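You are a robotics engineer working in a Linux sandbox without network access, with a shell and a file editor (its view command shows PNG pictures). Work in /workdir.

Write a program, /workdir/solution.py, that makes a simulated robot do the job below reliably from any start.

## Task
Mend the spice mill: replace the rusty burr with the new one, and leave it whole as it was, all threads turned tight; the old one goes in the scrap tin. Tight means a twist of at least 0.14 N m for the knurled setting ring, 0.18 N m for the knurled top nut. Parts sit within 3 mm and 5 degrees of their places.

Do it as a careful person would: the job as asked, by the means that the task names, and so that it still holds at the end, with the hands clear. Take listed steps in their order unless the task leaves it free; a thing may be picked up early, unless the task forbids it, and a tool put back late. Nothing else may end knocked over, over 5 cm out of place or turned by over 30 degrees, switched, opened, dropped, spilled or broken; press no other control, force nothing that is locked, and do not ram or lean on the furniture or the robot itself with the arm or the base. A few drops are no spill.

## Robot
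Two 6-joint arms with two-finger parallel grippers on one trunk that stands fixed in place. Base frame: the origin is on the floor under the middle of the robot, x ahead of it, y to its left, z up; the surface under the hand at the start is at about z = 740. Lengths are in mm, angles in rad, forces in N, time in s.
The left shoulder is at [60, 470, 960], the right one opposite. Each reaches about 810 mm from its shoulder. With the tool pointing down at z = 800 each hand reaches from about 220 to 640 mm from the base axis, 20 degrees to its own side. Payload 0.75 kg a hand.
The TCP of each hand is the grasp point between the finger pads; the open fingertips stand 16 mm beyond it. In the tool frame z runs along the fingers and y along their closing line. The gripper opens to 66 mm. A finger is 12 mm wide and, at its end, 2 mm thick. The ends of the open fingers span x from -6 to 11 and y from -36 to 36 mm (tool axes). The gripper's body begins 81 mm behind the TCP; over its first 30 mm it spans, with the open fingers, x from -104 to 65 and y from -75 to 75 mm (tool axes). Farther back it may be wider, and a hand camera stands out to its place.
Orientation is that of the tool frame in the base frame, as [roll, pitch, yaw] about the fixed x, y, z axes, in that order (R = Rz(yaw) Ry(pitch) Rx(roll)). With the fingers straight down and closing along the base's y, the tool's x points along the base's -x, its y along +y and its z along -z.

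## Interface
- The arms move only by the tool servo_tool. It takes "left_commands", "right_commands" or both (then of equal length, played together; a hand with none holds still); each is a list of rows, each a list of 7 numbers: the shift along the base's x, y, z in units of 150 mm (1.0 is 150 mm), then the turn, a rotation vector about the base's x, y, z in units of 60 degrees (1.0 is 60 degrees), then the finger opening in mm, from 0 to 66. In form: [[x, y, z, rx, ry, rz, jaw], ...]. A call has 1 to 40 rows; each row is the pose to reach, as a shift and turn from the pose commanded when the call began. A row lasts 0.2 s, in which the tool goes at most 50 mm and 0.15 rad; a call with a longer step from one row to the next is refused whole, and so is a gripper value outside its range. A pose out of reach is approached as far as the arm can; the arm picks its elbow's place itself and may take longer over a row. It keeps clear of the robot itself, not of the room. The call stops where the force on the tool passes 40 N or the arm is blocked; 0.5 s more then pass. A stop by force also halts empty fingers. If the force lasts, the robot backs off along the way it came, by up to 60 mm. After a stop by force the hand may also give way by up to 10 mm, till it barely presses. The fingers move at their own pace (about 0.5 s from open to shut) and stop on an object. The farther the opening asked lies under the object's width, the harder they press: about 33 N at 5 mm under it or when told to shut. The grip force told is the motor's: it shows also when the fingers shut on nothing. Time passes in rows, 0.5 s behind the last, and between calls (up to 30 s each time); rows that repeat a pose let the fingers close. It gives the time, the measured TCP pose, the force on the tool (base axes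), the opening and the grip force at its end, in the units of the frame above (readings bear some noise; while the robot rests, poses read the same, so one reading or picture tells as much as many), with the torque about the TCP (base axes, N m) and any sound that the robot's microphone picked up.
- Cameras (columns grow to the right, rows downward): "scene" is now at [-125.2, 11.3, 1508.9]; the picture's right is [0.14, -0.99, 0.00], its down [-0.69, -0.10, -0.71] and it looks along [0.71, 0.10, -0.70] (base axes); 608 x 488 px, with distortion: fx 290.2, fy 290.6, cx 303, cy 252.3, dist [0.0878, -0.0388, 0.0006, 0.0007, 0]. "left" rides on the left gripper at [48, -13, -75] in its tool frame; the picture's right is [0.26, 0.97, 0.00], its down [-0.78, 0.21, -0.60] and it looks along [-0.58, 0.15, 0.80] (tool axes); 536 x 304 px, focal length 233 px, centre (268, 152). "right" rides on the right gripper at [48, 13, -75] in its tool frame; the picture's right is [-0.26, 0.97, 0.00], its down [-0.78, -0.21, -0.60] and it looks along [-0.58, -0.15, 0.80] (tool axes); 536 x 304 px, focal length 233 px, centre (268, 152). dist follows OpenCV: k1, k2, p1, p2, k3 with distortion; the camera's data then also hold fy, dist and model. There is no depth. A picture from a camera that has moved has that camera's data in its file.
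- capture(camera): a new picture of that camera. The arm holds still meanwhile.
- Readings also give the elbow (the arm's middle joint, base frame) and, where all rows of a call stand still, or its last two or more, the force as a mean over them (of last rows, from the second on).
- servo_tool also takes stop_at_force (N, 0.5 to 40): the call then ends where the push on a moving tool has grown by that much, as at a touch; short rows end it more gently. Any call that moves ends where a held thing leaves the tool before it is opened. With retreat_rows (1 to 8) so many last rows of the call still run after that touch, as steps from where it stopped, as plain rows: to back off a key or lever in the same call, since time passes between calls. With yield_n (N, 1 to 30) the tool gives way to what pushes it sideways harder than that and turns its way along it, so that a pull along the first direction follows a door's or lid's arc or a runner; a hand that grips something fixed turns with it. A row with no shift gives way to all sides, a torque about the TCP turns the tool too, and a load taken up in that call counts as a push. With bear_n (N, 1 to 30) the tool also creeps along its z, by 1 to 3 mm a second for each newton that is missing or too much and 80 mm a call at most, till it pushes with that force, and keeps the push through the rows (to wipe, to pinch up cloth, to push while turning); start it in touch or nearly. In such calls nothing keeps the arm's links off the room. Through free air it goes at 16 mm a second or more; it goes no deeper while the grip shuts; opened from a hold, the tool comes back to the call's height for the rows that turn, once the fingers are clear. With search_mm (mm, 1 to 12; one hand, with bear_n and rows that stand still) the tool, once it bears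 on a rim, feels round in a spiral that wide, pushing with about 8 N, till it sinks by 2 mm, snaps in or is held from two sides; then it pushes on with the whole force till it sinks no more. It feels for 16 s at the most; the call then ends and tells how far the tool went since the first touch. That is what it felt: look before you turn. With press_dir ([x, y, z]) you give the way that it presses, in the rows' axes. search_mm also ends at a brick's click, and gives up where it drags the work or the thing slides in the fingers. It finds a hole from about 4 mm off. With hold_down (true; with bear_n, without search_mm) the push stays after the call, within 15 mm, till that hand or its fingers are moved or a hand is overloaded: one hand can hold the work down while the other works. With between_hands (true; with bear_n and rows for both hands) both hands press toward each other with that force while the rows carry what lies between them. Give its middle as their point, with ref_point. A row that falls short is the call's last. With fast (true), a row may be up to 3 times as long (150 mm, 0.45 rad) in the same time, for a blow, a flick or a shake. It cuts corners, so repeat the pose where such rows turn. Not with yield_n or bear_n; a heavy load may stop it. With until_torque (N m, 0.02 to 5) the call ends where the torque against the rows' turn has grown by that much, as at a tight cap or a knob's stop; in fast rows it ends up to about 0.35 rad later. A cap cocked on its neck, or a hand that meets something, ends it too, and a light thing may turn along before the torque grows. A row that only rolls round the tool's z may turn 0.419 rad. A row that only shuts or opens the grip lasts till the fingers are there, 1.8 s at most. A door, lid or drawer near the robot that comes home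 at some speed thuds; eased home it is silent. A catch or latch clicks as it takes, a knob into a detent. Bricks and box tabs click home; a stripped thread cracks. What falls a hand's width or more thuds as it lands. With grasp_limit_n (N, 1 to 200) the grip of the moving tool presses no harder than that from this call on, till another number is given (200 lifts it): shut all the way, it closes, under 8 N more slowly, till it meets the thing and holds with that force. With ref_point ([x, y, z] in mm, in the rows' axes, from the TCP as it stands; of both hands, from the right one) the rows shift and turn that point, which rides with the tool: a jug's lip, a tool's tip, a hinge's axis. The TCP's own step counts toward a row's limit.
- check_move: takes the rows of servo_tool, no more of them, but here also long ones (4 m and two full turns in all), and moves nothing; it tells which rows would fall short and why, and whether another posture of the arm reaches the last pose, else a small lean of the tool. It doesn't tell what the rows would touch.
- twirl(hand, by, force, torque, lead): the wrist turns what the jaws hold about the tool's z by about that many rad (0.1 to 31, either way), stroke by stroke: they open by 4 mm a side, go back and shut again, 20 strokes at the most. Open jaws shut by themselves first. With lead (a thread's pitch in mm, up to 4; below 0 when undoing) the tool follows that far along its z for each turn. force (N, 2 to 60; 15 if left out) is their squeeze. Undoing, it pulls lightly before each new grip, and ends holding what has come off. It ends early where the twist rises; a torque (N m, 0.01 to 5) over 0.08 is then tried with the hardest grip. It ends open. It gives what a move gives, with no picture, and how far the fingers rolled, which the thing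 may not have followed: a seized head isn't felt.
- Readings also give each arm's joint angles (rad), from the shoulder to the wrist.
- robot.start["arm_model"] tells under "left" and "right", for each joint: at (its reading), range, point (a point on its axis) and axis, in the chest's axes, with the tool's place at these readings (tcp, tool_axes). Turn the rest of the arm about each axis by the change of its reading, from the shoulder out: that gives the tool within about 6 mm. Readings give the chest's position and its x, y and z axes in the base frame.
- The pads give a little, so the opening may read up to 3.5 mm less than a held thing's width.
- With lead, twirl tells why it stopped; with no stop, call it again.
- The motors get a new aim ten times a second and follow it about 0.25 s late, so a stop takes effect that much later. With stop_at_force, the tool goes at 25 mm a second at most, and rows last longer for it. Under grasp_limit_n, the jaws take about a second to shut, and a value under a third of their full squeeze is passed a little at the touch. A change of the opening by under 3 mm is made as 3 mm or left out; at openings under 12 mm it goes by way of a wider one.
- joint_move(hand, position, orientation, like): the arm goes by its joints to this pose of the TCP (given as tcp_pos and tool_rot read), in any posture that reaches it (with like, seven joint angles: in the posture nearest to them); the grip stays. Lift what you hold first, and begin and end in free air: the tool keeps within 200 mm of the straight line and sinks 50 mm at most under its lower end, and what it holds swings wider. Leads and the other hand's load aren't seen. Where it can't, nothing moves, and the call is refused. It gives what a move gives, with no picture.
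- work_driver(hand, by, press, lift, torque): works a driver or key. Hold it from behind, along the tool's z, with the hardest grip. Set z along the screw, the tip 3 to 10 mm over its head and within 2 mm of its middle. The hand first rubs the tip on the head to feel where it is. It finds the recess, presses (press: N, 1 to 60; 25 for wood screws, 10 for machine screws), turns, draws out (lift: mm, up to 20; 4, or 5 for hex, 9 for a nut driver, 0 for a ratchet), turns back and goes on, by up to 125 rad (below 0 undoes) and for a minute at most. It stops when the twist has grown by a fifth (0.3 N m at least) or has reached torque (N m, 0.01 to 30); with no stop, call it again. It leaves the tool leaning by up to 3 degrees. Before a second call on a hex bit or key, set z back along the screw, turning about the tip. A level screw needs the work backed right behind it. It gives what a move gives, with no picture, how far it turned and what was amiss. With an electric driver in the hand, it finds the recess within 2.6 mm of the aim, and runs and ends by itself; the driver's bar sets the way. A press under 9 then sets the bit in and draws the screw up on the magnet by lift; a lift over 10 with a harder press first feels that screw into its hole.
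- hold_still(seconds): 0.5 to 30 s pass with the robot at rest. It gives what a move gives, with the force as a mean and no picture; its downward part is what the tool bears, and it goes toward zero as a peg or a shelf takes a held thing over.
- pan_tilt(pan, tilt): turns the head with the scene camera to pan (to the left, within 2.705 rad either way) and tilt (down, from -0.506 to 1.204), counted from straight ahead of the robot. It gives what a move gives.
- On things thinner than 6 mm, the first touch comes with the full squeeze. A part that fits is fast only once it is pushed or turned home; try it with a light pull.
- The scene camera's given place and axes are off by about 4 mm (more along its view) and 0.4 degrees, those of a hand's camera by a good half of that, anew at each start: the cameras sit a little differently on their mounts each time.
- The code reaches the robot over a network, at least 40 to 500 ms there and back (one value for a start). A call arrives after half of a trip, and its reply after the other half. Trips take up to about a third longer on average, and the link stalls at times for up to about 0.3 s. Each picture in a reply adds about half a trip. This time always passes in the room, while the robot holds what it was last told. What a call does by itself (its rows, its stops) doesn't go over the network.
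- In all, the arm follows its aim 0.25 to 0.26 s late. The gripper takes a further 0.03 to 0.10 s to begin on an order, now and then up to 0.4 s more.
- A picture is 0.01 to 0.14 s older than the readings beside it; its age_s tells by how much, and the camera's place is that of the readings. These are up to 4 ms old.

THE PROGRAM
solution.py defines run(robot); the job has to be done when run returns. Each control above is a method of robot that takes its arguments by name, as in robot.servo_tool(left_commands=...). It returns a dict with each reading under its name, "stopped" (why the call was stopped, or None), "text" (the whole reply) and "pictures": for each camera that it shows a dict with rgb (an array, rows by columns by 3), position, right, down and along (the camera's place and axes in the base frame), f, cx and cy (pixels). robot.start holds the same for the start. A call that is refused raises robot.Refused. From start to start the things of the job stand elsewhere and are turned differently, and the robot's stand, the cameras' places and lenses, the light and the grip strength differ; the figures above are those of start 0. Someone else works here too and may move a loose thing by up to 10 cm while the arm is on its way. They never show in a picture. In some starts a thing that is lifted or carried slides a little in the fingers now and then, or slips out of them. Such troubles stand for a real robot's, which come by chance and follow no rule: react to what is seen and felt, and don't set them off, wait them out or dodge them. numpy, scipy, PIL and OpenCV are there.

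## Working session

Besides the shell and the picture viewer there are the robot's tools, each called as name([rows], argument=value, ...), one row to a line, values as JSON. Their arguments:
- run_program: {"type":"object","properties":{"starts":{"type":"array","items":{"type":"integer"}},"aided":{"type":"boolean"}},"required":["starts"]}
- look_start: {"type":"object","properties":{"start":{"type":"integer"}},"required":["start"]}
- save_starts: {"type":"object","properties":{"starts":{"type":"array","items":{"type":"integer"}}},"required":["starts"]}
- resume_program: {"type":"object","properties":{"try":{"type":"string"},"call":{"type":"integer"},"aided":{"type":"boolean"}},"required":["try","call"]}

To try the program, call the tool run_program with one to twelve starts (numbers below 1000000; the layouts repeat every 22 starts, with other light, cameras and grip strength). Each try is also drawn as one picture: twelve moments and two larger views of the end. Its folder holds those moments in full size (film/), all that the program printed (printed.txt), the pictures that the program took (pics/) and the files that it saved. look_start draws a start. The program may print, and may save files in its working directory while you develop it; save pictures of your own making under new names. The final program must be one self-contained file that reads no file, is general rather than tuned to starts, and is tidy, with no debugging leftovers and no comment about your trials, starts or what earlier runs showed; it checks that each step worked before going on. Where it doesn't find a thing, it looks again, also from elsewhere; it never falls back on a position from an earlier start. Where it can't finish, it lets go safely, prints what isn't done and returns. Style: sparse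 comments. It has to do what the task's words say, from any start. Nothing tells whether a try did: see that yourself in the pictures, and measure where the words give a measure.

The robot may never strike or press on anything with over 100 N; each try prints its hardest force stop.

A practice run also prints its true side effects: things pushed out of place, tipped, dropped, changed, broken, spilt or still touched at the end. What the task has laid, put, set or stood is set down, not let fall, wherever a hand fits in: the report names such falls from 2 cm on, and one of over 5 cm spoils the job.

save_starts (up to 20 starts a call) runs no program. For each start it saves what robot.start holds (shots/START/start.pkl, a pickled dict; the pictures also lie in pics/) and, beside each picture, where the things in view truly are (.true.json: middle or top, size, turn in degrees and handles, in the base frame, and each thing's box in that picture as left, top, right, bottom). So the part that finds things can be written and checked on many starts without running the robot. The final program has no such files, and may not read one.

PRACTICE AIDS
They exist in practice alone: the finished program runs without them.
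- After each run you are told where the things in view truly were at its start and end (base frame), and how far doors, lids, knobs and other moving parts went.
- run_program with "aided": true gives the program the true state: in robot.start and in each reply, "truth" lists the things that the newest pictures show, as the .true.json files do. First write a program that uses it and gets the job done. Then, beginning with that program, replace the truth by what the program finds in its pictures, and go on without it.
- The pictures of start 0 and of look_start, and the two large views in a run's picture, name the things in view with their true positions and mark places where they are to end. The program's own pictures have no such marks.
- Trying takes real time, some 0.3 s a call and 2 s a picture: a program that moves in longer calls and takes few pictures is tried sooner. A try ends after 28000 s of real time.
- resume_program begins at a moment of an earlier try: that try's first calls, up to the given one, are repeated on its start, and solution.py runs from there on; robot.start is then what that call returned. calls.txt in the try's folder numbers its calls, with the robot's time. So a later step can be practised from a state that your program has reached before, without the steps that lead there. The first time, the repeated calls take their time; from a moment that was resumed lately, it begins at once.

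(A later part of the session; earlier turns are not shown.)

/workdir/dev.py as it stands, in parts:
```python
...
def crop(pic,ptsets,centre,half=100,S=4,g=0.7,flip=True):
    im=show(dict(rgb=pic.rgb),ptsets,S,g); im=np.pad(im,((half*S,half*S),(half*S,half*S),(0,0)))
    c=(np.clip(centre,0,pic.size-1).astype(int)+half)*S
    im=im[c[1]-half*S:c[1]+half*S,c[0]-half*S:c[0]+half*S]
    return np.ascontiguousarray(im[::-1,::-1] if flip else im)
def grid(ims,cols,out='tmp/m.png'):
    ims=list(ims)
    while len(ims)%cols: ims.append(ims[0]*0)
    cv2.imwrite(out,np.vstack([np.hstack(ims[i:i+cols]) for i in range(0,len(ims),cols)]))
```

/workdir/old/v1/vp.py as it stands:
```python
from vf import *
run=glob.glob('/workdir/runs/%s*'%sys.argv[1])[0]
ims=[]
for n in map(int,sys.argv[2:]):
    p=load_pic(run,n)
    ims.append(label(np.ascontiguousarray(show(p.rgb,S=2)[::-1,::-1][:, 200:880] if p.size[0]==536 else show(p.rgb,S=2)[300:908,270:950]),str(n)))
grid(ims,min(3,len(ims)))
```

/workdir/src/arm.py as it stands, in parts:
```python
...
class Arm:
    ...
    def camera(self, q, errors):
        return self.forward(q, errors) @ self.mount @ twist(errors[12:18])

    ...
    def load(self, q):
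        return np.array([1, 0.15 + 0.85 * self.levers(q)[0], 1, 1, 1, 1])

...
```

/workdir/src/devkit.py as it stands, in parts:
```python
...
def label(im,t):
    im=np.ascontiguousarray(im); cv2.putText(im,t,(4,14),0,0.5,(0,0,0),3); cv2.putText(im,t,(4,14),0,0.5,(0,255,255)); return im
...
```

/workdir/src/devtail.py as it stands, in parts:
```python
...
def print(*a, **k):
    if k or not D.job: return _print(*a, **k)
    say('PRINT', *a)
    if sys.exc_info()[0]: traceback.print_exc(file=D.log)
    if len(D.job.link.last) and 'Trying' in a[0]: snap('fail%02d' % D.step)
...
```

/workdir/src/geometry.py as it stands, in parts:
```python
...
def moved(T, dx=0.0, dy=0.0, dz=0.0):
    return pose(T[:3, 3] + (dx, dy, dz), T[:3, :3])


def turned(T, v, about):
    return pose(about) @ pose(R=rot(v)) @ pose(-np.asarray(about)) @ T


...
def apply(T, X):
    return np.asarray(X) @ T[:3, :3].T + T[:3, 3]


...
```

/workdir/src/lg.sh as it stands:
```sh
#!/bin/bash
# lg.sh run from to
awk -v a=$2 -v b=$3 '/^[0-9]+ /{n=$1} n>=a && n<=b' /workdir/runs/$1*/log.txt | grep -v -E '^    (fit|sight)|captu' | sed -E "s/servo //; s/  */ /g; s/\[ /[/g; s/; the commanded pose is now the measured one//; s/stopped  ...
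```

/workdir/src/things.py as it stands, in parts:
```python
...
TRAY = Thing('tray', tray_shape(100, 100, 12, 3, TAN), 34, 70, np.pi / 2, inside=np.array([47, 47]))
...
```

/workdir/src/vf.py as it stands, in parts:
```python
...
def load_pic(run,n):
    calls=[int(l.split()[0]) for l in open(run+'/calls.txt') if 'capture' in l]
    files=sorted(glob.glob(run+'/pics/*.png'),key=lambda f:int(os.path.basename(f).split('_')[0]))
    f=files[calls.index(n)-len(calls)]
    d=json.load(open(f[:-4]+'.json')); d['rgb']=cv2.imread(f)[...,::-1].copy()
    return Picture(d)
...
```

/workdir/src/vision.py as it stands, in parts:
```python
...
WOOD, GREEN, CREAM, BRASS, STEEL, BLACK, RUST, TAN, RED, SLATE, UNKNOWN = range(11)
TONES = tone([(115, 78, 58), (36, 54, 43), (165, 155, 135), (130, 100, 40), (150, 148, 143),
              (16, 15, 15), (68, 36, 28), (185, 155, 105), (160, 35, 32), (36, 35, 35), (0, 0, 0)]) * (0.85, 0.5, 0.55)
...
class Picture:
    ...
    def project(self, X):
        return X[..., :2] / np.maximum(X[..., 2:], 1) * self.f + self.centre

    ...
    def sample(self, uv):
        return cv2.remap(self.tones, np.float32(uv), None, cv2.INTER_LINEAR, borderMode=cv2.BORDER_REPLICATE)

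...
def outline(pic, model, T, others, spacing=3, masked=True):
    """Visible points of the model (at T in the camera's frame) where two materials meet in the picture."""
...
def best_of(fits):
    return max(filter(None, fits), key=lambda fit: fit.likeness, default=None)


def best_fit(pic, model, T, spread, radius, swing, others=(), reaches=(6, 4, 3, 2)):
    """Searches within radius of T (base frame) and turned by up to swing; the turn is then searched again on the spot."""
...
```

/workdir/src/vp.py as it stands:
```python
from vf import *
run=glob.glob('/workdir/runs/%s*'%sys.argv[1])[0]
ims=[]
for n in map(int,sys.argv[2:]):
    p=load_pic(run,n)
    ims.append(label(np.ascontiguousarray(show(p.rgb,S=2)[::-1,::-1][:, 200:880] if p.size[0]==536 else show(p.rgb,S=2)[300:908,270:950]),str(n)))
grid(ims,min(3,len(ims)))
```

View /workdir/tmp/a.png

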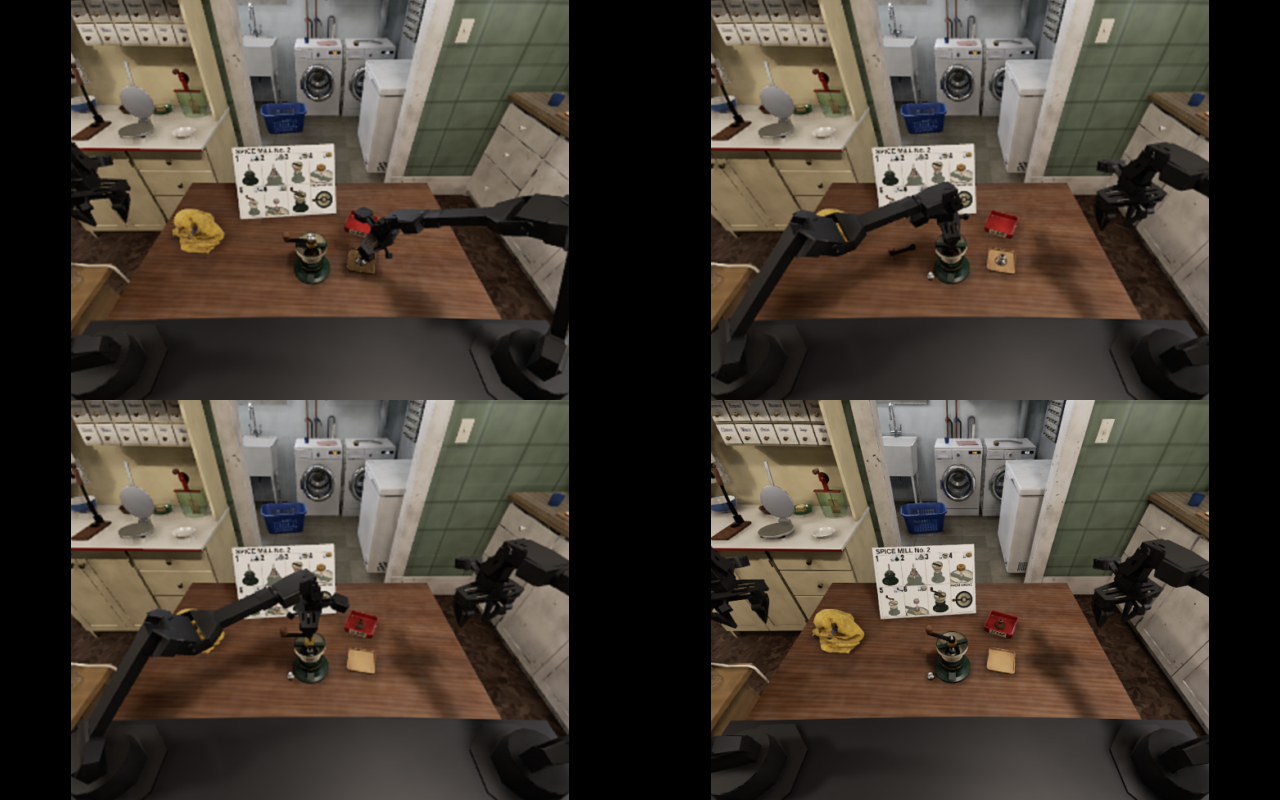

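View /workdir/tmp/m.png

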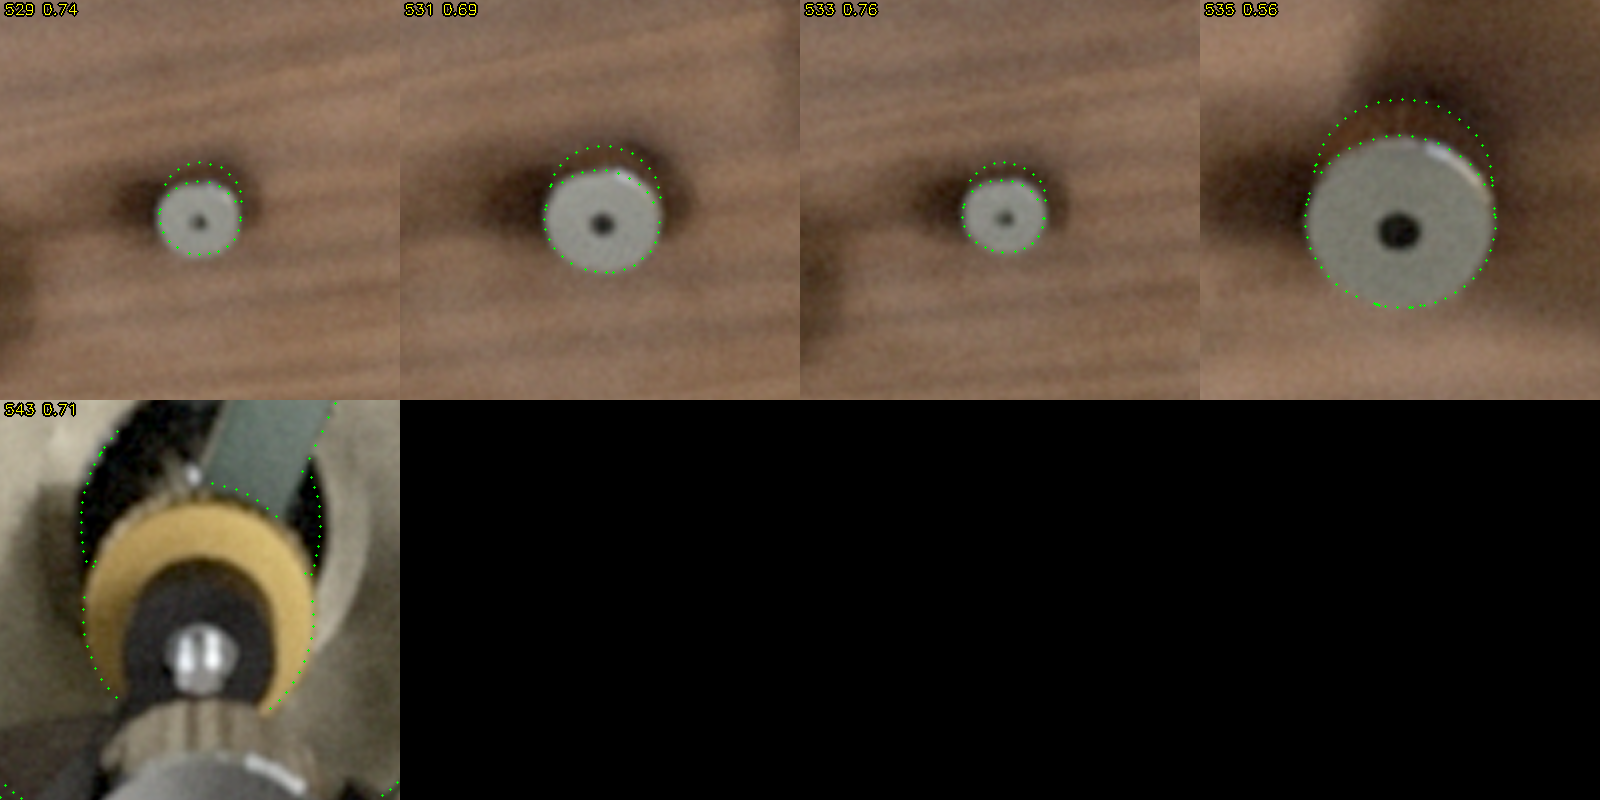

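```bash
cd /workdir/runs; grep -E "PRINT|blocked|feel|slid|FOUND|measure (crank|setting|hopper)|grip crank" 027_start19/out.txt | sed -E 's/ tilt 0.0//g; s/ 740.0//g' | cut -c1-175; echo; grep -E "PRINT|blocked|feel|slid|FOUND|measure (setting)|loose|search" 027_start21/out.txt | sed -E 's/ tilt 0.0//g; s/ 740.0//g' | cut -c1-150; cd ../src; ./lg.sh 027_start20 43 47 200 | grep -v File
```

```text
#156 289s grip crank shift [-3.65  0.1  -0.31] turn [0.07 0.27 1.54] now [342.9 261.6 760.1] yaw -74.2 TRUE#156 [326.0, 300.0] foot 748.0 yaw -74.0 tilt 9
#339 577s blocked at 160.7
#341 591s feel False height 83.5
#341 591s PRINT Trying to fit the new burr: the new burr does not go down the spindle.
#376 638s blocked at 160.3
#378 646s feel True height 149.6
#381 651s slid down new burr height error -1.4 F [-1.2  0.8  7. ]
#405 687s blocked at 116.2
#407 695s feel True height 93.3
#410 698s slid down hopper height error -2.1 F [-1.3  0.1 10.5]
#417 707s measure hopper like 0.83 [0.0 0.2 81.9] yaw -0.0 TRUE#417 [485.0, 159.0] foot 822.0 yaw -79.0 tilt 0
#436 739s blocked at 160.7
#438 746s feel True height 142.5
#440 748s slid down setting ring height error -0.5 F [ 0.8 -1.   7.1]
#476 816s measure setting ring like 0.65 [-0.3 -0.1 139.8] yaw -0.0 tilt 0.2 TRUE#476 [483.0, 157.0] foot 878.0 yaw 67.0 tilt 0
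#489 836s grip crank shift [-2.63  0.13 -0.06] turn [ 0.03 -0.11 -1.72] now [488.8 155.9 942.7] yaw -77.8 tilt 0.9 TRUE#489 [474.0, 190.0] foot 901.0 yaw -80.0 tilt 28
#492 841s blocked at 175.1
#494 848s feel True height 163.7
#495 849s blocked at 162.6
#497 859s feel True height 157.3
#498 861s blocked at 157.0
#500 879s feel False height 156.9
#500 879s PRINT Trying to fit the crank: the crank does not go down the spindle.
#507 887s grip crank shift [ 0.6   0.46 -0.69] turn [ 0.28  0.06 -0.67] now [322.9 35.5 763.9] yaw -97.9 tilt 0.7 TRUE#507 [321.0, 73.0] foot 744.0 yaw -100.0 tilt 11
#526 913s grip crank shift [-2.91  0.33 -0.21] turn [ 0.04 -0.   -0.5 ] now [490.2 162.4 942.9] yaw -78.7 tilt 0.3 TRUE#526 [482.0, 194.0] foot 881.0 yaw -90.0 tilt 43
#531 922s blocked at 161.9
#533 940s feel False height 162.5
#533 940s PRINT Trying to fit the crank: the crank does not go down the spindle.
#540 948s grip crank shift [0. 0. 0.] turn [0. 0. 0.] now [319.8 35.1 764.1] yaw -103.6 tilt 0.5 TRUE#540 [329.0, 70.0] foot 738.0 yaw -119.0 tilt 16
#560 975s PRINT Trying to fit the crank: the crank left the fingers.
#568 990s FOUND crank on table TRUE#568 [329.0, 68.0] foot yaw -144.0 tilt 0
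#588 1018s PRINT Trying to fit the crank: the crank left the fingers.
#596 1033s FOUND crank on table TRUE#596 [326.0, 69.0] foot yaw -147.0 tilt 0
#611 1056s grip crank shift [ 1.64 -0.01 -0.37] turn [-0.01  0.12 -3.25] now [487.0 163.9 942.8] yaw -76.7 tilt 0.3 TRUE#611 [480.0, 188.0] foot 874.0 yaw -92.0 tilt 51
#619 1068s blocked at 175.8
#621 1082s feel True height 163.1
#622 1084s blocked at 162.2
#624 1098s feel True height 156.0
#625 1100s slid down crank height error 1.1 F [0.2 2.5 8.4]
#632 1108s measure crank like 0.64 [0.1 -0.2 150.8] yaw -6.6 tilt 0.5 TRUE#632 [490.0, 197.0] foot 889.0 yaw -99.0 tilt 1
#649 1138s blocked at 170.9
#651 1154s feel True height 166.3
#653 1157s slid down top nut height error -1.6 F [ 0.9 -1.5 10.5]
#723 1290s measure crank like 0.78 [0.0 -0.2 149.9] yaw -6.3 TRUE#723 [483.0, 194.0] foot 890.0 yaw -95.0 tilt 0
#737 1310s measure crank like 0.78 [0.0 -0.1 149.9] yaw 1.0 TRUE#737 [478.0, 194.0] foot 890.0 yaw -88.0 tilt 0
#742 1319s PRINT The mill is mended.

#124 244s loose True
#197 366s loose True
#350 599s slid down new burr height error -2.1 F [-3.3  3.9 12.9]
#385 651s slid down hopper height error -2.2 F [-0.3  0.5 12.1]
#413 694s blocked at 160.1
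#415 704s feel True height 141.7
#417 706s slid down setting ring height error -1.4 F [-1.2  0.8 11.4]
#420 713s loose False
#445 763s PRINT Trying to fit the setting ring: the setting ring left the fingers.
#453 772s measure setting ring like 0.37 [-0.6 0.3 142.9] yaw -0.0 tilt 2.9 TRUE#453 [466.0, 80.0] foot 878.0 yaw 8.0 tilt 0
#468 795s PRINT Trying to fit the setting ring: the setting ring is not to be seen.
#475 805s measure setting ring like 0.41 [-0.7 0.2 142.9] yaw -0.0 tilt 2.5 TRUE#475 [466.0, 80.0] foot 878.0 yaw 8.0 tilt 0
#475 805s FOUND setting ring on mill TRUE#475 [466.0, 80.0] foot 878.0 yaw 8.0 tilt 0
#490 828s loose False
#499 845s loose False
#508 862s loose False
#514 876s loose True
#543 923s slid down setting ring height error -0.8 F [ 0.  -0.1  7.4]
#546 930s loose False
#576 989s measure setting ring like 0.52 [-0.1 -0.7 139.2] yaw 0.0 tilt 0.4 TRUE#576 [466.0, 80.0] foot 878.0 yaw 155.0 tilt 0
#592 1014s blocked at 172.0
#594 1020s feel True height 163.8
#595 1022s blocked at 161.3
#597 1031s feel True height 152.6
#599 1033s slid down crank height error 0.7 F [-1.   2.6 13. ]
#622 1070s slid down top nut height error -0.0 F [ 0.2 -0.3  4.6]
#624 1076s loose True
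#628 1084s blocked at 167.1
#630 1102s feel True height 162.8
#635 1111s loose False
#715 1264s PRINT The mill is mended.
 * #43 81s PRINT Trying to find the new burr: the right arm does not reach [788. -38. 774.].
Traceback (most recent call last):
<run_path>.Trouble: the right arm does not reach [788. -38. 774.]
44 83.6 l 1 p [337.6 541.1 1049.2] j6 -0.01 F [0.9 -0.6 1.2] Tz 0.03 o 66.0
45 84.7 r 1 p [656.9 -119.9 886. ] j6 0.01 F [-1.8 -1.2 0.8] Tz 0.02 o 66.0
46 86.5 r 4 p [657.1 -120.5 961.3] j6 0.02 F [-1.4 -0.3 -0.1] Tz 0.01 o 66.0 right hand out of reach, approached as far as the arm can: row 3 (row 3: the arm is stretched; short by 11.0 mm and 0.017 r
 * #46 86s > right hand out of reach, approached as far as the arm can: row 3 (row 3: the arm is stretched; short by 11.0 mm and 0.017 rad)
47 87.7 anchor p [654.8 -121.3 964. ] j6 0.02 F [-0.8 -1.1 0.2] Tz 0.01 o 66.0
 * #47 88s == step 1 find_spare wall 125
== step 1
 * #47 88s PRINT Trying to find the new burr: the robot refused a call (row 1 steps farther than a row can; nothing moved).
Traceback (most recent call last):
Refused: row 1 steps farther than a row can; nothing moved

The above exception was the direct cause of the following exception:

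Traceback (most recent call last):
<run_path>.Trouble: the robot refused a call (row 1 steps farther than a row can; nothing moved)
```

```bash
cd /workdir/src; ./lg.sh 027_start19 481 490 140;  ./lg.sh 027_start19 519 526 140; ./lg.sh 027_start21 432 446 170 | grep -v -E "File|\^|~"; python vp.py 027_start19 482 489 526 611 156 507
```

```text
 * #481 823s located crank [341.3 266.3 740.0] yaw -71.7 TRUE#481 [325.0, 299.0] foot 740.0 yaw -73.0 tilt 0
482 825.7 l 4 p [343.8 263.5 817.6] j6 -0.64 F [-0.5 0.1 -0.5] Tz -0.04 o 41.0
483 827.3 l 4 p [344.3 263. 769.8] j6 -0.63 F [-0.2 0.1 1.2] Tz -0.05 o 41.0
484 828.6 l 3 p [344. 263.3 762.6] j6 -0.63 F [-0.1 -0.1 0.6] Tz -0.02 o 41.0
485 829.9 l 3 p [342.6 264.3 761.7] j6 -0.63 F [-0.7 0.6 0.2] Tz -0.02 o 41.0
486 831.2 l 2 p [342.2 264.6 761.9] j6 -0.63 F [-0.4 0. 0.3] Tz 0.0 o 21.9
 shut miss [-0.14 -0.61 -1.37]
487 833.6 l 8 p [342.8 263.5 964.2] j6 -0.63 F [0.5 -0.2 -2.8] Tz 0.0 o 21.9
488 835.5 l 6 p [488.6 156.9 964.5] j6 -0.76 F [-4. 3.1 -2. ] Tz 0.04 o 21.9
 * #489 836s grip crank shift [-2.63 0.13 -0.06] turn [0.03 -0.11 -1.72] now [488.8 155.9 942.7] yaw -77.8 tilt 0.9 TRUE#489 [474.0, 190.0] 
 * #489 836s held sight mill like 0.61 [489.5 162.6 739.9] yaw -78.8
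490 837.7 l 4 p [488.5 161.5 941. ] j6 -0.80 F [3.7 -3.6 -0.4] Tz 0.03 o 21.9
 * #519 902s located crank [323.7 37.3 740.0] yaw -98.3 TRUE#519 [322.0, 71.0] foot 740.0 yaw -99.0 tilt 0
520 904.8 l 4 p [323.2 33.5 817. ] j6 -0.71 F [-1.5 4.6 1.1] Tz -0.02 o 41.0
521 906.3 l 4 p [322.2 34.3 768.1] j6 -0.70 F [-0.1 0.4 1.3] Tz -0.01 o 41.0
522 907.6 l 3 p [322.5 34.3 760.8] j6 -0.70 F [-0.4 1.9 0.5] Tz 0.01 o 41.0
523 908.9 l 2 p [321.7 35.7 760.6] j6 -0.70 F [-1. 0.9 0. ] Tz 0.01 o 21.9
 shut miss [1.67 -0.81 -0.14]
524 911.3 l 8 p [321.4 36.1 963.1] j6 -0.71 F [0.6 -0.5 -1.8] Tz -0.01 o 21.9
525 913.4 l 7 p [489.8 163.3 963.3] j6 -0.77 F [-3.2 2.4 -1.8] Tz 0.04 o 21.9
 * #526 913s grip crank shift [-2.91 0.33 -0.21] turn [0.04 -0. -0.5 ] now [490.2 162.4 942.9] yaw -78.7 tilt 0.3 TRUE#526 [482.0, 194.0] fo
 * #526 913s held sight mill like 0.55 [489.2 162.5 740.0] yaw -78.8
432 743.0 l 2 p [454.8 86.4 899.8] j6 -2.69 F [1.1 -1.4 -0.8] Tz -0.07 o 53.7
433 747.0 l 15 p [455.7 85.3 900.6] j6 2.69 F [1.8 -2.4 0.1] Tz -0.01 o 53.7
434 748.3 l 3 p [454.1 87.1 897.8] j6 2.73 F [-3.4 3.6 -0.4] Tz -0.02 o 53.7
435 749.6 l 3 p [455.7 85.7 898.1] j6 2.73 F [0.3 -2.3 0.4] Tz 0.01 o 53.7
436 751.4 l 2 p [454.9 86.1 898.2] j6 2.73 F [-0.1 0.1 -0.3] Tz 0.01 o 34.8
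 shut miss [0.75 0.45 -0.1 ]
437 754.3 l 19 UT p [451.9 88.9 897.8] j6 0.19 F [-3.7 5.3 5.6] Tz -0.25 o 34.3 STOP11: the torque grew by the amount asked
438 755.2 anchor p [451.6 89. 898. ] j6 0.20 F [-0.2 -0.3 -0.3] Tz -0.05 o 34.3
439 756.1 l 1 p [450.9 90.2 898.2] j6 0.10 F [-0.9 2.1 2.7] Tz 0.21 o 33.5
440 757.0 l 1 p [450.2 91.9 898.1] j6 -0.01 F [-3.7 3.9 0.5] Tz 0.25 o 32.9
441 758.0 l 1 p [450.7 92.6 898.2] j6 -0.12 F [-2.9 3.4 -0.5] Tz 0.27 o 32.9
442 759.1 l 1 p [450.8 95.7 898.2] j6 -0.24 F [-6.8 8.3 2.8] Tz -0.01 o 30.8
443 760.0 l 1 p [451.7 97.2 898.5] j6 -0.35 F [-5.4 6.7 5.9] Tz 0.14 o 28.9
444 761.4 l 1 p [454.6 99.9 898.5] j6 -0.46 F [-5.3 7.7 0.3] Tz 0.09 o 27.8
445 762.9 l 1 p [456.6 102.3 898.5] j6 -0.56 F [-3.6 7.3 2. ] Tz 0.12 o 25.4
 * #445 763s PRINT Trying to fit the setting ring: the setting ring left the fingers.
Traceback (most recent call last):
<run_path>.Trouble: the setting ring left the fingers
446 764.2 l 2 p [455.6 103. 898.8] j6 -0.56 F [0. 1.3 -0.6] Tz 0.01 o 44.3Traceback (most recent call last):
  File "/workdir/src/vp.py", line 5, in <module>
    p=load_pic(run,n)
  File "/workdir/src/vf.py", line 6, in load_pic
    f=files[calls.index(n)-len(calls)]
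            ~~~~~~~~~~~^^^
ValueError: 482 is not in list
```

```bash
cd /workdir/src; python vp.py 027_start19 481 489 526 611 156 507
```

```text
(no output)
```

View /workdir/tmp/m.png

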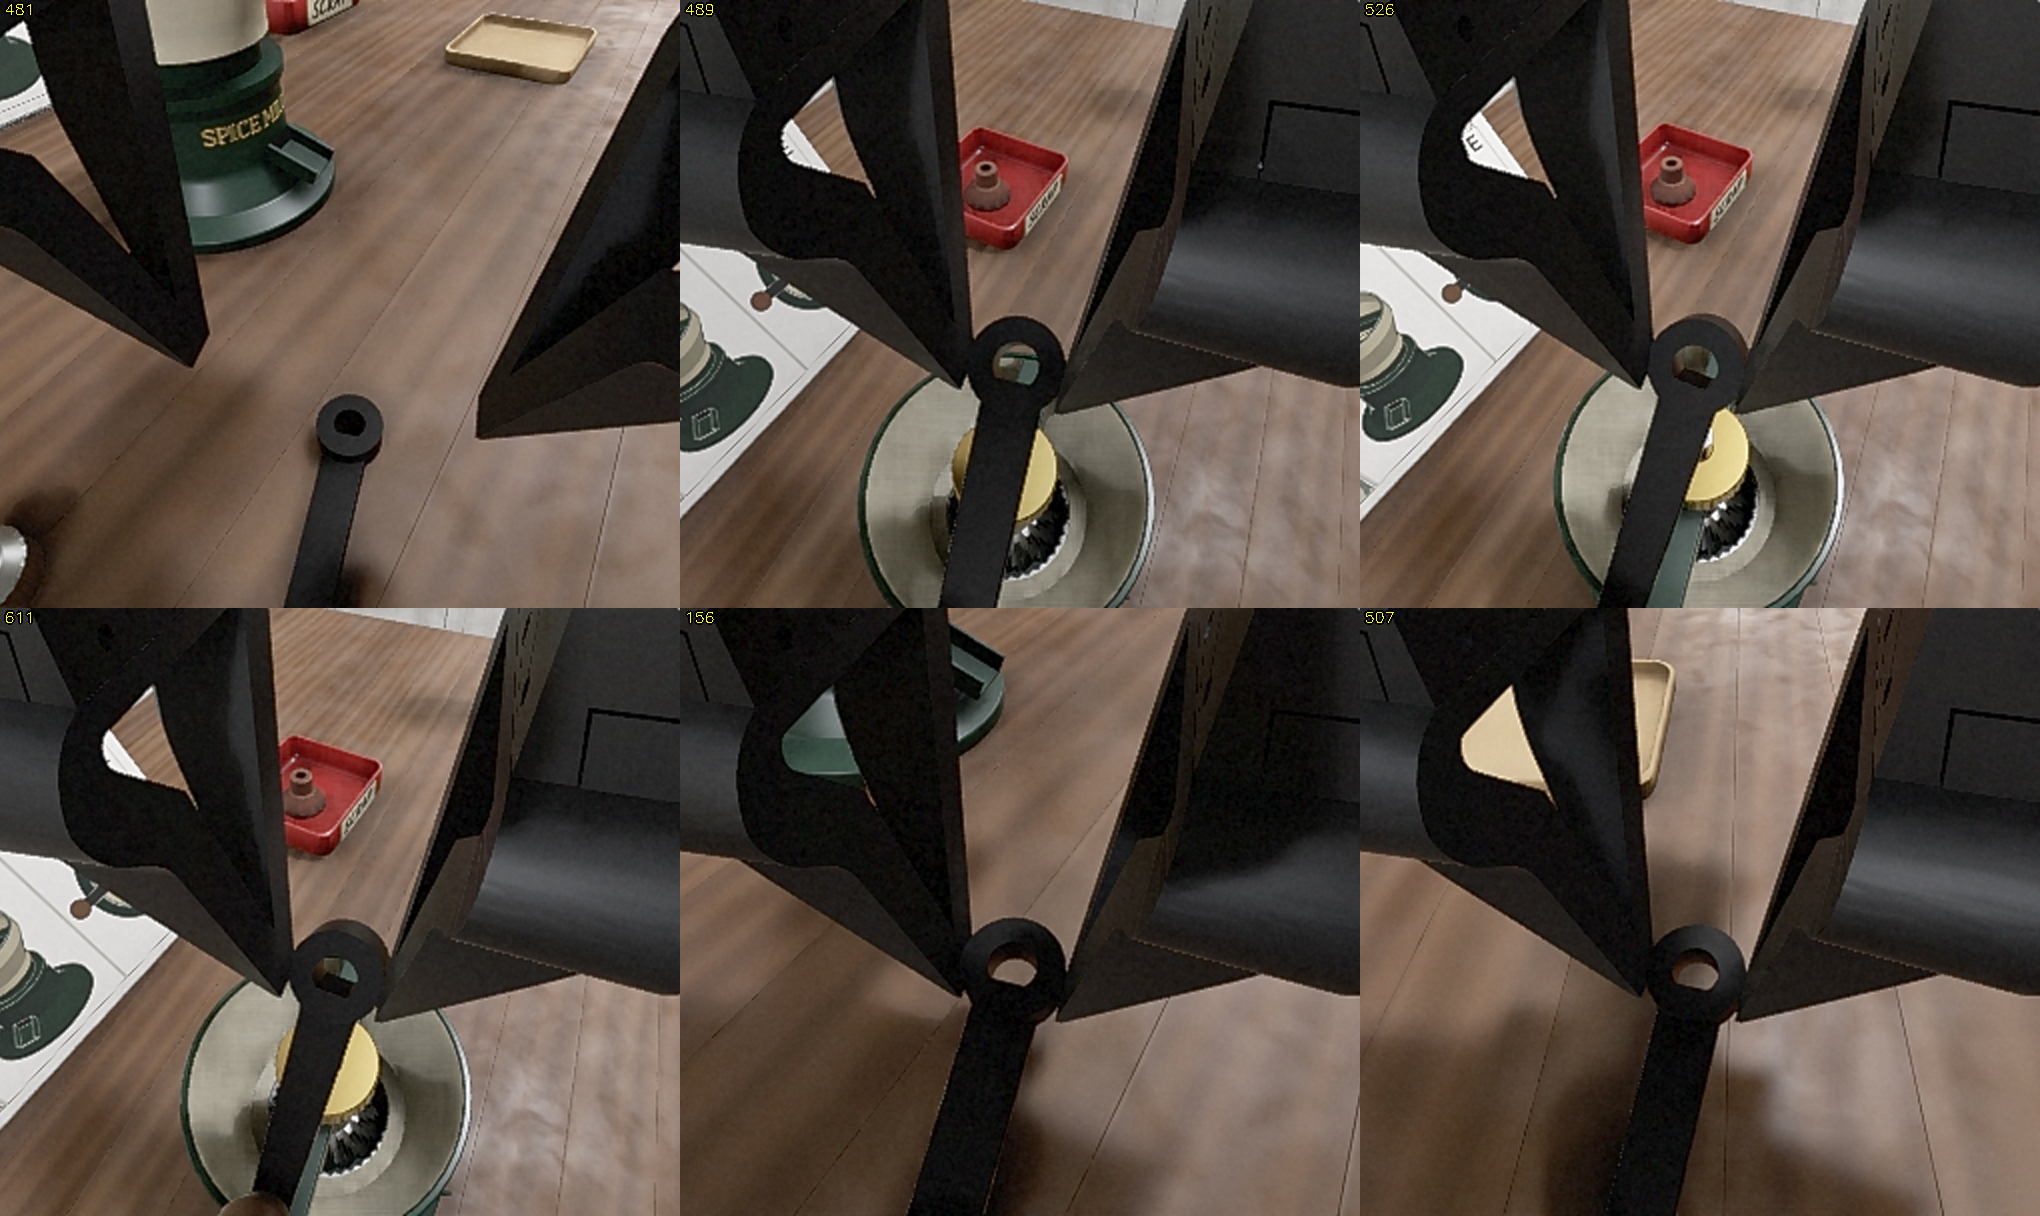

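```bash
cd /workdir; cp -r src old/v2; cd src; cat > _y3.py <<'E'
from vf import *
import vision
# collect tray pictures
data=[]
for run in sorted(glob.glob('/workdir/runs/02[1-7]_start*')):
    if not os.path.exists(run+'/fits.pkl'): continue
    k=0
    for n,cam,fit,model,others in pickle.load(open(run+'/fits.pkl','rb')):
        if len(model)==1 and len(model[0][1])==9 and fit and n<70:
            try: pic=load_pic(run,n)
            except Exception: continue
            if pic.size[0]!=536: continue
            data.append((run.split('/')[-1],n,k,pic.rgb,dict(f=pic.f,c=pic.centre),cam,fit)); k+=1
pickle.dump(data,open('/workdir/tmp/tray.pkl','wb')); print(len(data))
steps=[]
for run,n,k,rgb,c,cam,(T,like) in data:
    if like<0.85 or 'start22' in run or 'start20' in run: continue
    pic=Picture(dict(rgb=rgb,f=c['f'],cx=c['c'][0],cy=c['c'][1],position=cam[:3,3],right=cam[:3,0],down=cam[:3,1],along=cam[:3,2]))
    X,uv,normal,con=outline(pic,[(TRAY.shape,np.eye(4))],T,[])
    sg=np.sign(con[:,0])[:,None]
    st=(pic.sample((uv+1.5*normal)[:,None])-pic.sample((uv-1.5*normal)[:,None]))[:,0]*sg
    steps.append(st)
    if k==0: print(run,np.percentile(st,[15,50,85],axis=0).T.round(2).tolist())
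print(np.percentile(np.vstack(steps),[5,25,50,75,95],axis=0).T, TONES[TAN]-TONES[WOOD])
E
python _y3.py
```

```text
106
027_start19 [[0.42, 0.6, 0.85], [-0.21, -0.16, -0.11], [-0.02, 0.06, 0.11]]
027_start21 [[0.33, 0.48, 0.59], [-0.24, -0.15, -0.05], [-0.07, 0.01, 0.08]]
027_start23 [[0.3, 0.44, 0.76], [-0.2, -0.15, -0.09], [-0.01, 0.07, 0.13]]
027_start24 [[0.41, 0.66, 0.98], [-0.32, -0.22, -0.14], [-0.03, 0.04, 0.12]]
027_start25 [[0.32, 0.62, 0.93], [-0.28, -0.15, -0.08], [-0.09, 0.06, 0.13]]
027_start26 [[0.33, 0.5, 0.69], [-0.27, -0.16, -0.09], [-0.08, 0.01, 0.09]]
027_start27 [[0.49, 0.85, 0.95], [-0.34, -0.27, -0.2], [-0.11, -0.04, 0.05]]
027_start28 [[0.52, 0.69, 0.8], [-0.35, -0.23, -0.13], [-0.06, 0.03, 0.28]]
027_start29 [[0.43, 0.7, 0.97], [-0.29, -0.23, -0.17], [-0.04, 0.03, 0.14]]
027_start38 [[0.25, 0.61, 0.77], [-0.23, -0.16, -0.1], [-0.09, 0.04, 0.1]]
[[ 0.12  0.48  0.64  0.89  1.24]
 [-0.38 -0.26 -0.17 -0.09  0.03]
 [-0.1  -0.02  0.04  0.11  0.25]] [ 0.43 -0.2   0.09]
```

```bash
cd /workdir/src; cat > _y4.py <<'E'
from vf import *
import vision
data=pickle.load(open('/workdir/tmp/tray.pkl','rb'))
rng=np.random.default_rng(0)
def mk(d):
    run,n,k,rgb,c,cam,(T,like)=d
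    return Picture(dict(rgb=rgb,f=c['f'],cx=c['c'][0],cy=c['c'][1],position=cam[:3,3],right=cam[:3,0],down=cam[:3,1],along=cam[:3,2]))
first=[d for d in data if (d[2]==0 and 'start20' not in d[0] and 'start22' not in d[0]) or ('start22' in d[0] and d[1]==40)]
model=[(TRAY.shape,np.eye(4))]
corn=np.array([(x,y,12) for x in(-50,50) for y in(-50,50)])
base=TONES[TAN].copy()
spread=np.diag([25,25,25,.1,.1,.3])**2
for name,con,dzs in [('old',None,(0,)),('old3',None,(-12,0,12)),('.8',(0.8,-.25,.06),(0,)),('.8 3',(0.8,-.25,.06),(-12,0,12)),('1.0 3',(1.0,-.3,.07),(-12,0,12))]:
    TONES[TAN]=base if con is None else TONES[WOOD]+con
    rng=np.random.default_rng(0); out=[]; likes=[]; bad=[]
    for d in first:
        pic=mk(d); T=d[6][0]; ref=pic.project(apply(T,corn)); errs=[]
        for i in range(6):
            W=pic.camera@T
            W=turned(moved(W,*rng.normal(0,(8,8,10))),rng.normal(0,(.05,.05,.05)),W[:3,3])
            fit=best_of(best_fit(pic,model,moved(W,dz=dz),spread,40,0.15) for dz in dzs)
            uv=pic.project(apply(fit.pose,corn)); e=np.min(norm(uv[:,None]-ref[None],axis=2),1).max(); errs.append(e)
            (likes if e<3.5 else bad).append(fit.likeness)
        out.append(int(np.sum(np.array(errs)>3.5)))
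    print(name,out,sum(out),'good',np.percentile(likes,[0,10,50]),'bad',np.round(bad,2))
E
time python _y4.py
```

```text
old [2, 4, 2, 0, 2, 1, 6, 2, 1, 1, 3] 24 good [0.94 0.95 1.  ] bad [0.93 0.91 1.   1.   1.   1.   0.74 0.93 0.97 0.96 0.88 0.97 0.97 0.99 0.96 0.86 0.83 0.92 0.9  0.99 0.85 0.94 0.93 0.81]
old3 [0, 6, 0, 0, 1, 0, 2, 1, 0, 0, 1] 11 good [0.94 0.95 1.  ] bad [1.   1.   1.   1.   1.   1.   0.96 0.99 0.96 0.95 0.94]
.8 [0, 6, 2, 0, 1, 0, 6, 1, 0, 0, 3] 19 good [0.85 0.86 0.96] bad [0.95 0.95 0.95 0.95 0.95 0.95 0.73 0.83 0.86 0.94 0.94 0.94 0.83 0.94 0.94 0.87 0.84 0.82 0.83]
.8 3 [0, 6, 0, 0, 0, 0, 6, 0, 0, 0, 0] 12 good [0.85 0.85 0.96] bad [0.95 0.95 0.95 0.95 0.95 0.95 0.94 0.94 0.94 0.84 0.94 0.94]
1.0 3 [0, 6, 0, 0, 0, 0, 6, 0, 0, 0, 1] 13 good [0.79 0.79 0.92] bad [0.89 0.89 0.89 0.89 0.89 0.89 0.9  0.9  0.89 0.89 0.89 0.89 0.79]
real	2m3.561s
user	1m57.965s
sys	0m2.971s
```

```bash
cd /workdir/src; cat > _y5.py <<'E'
exec(open('_y4.py').read().split("for name,con")[0])
TONES[TAN]=TONES[WOOD]+(0.8,-.25,.06); ims=[]
for d in [first[i] for i in (1,6,2,10)]:
    pic=mk(d); T=d[6][0]; W=pic.camera@T
    fit=best_of(best_fit(pic,model,moved(W,5,5,dz=dz),spread,40,0.15) for dz in (-12,0,12))
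    a=outline(pic,model,T,[])[1]; b=outline(pic,model,fit.pose,[])[1]
    ims.append(label(crop(pic,[a,b],a.mean(0),65,6,flip=False),d[0]))
grid(ims,2)
E
python _y5.py
```

```text
(no output)
```

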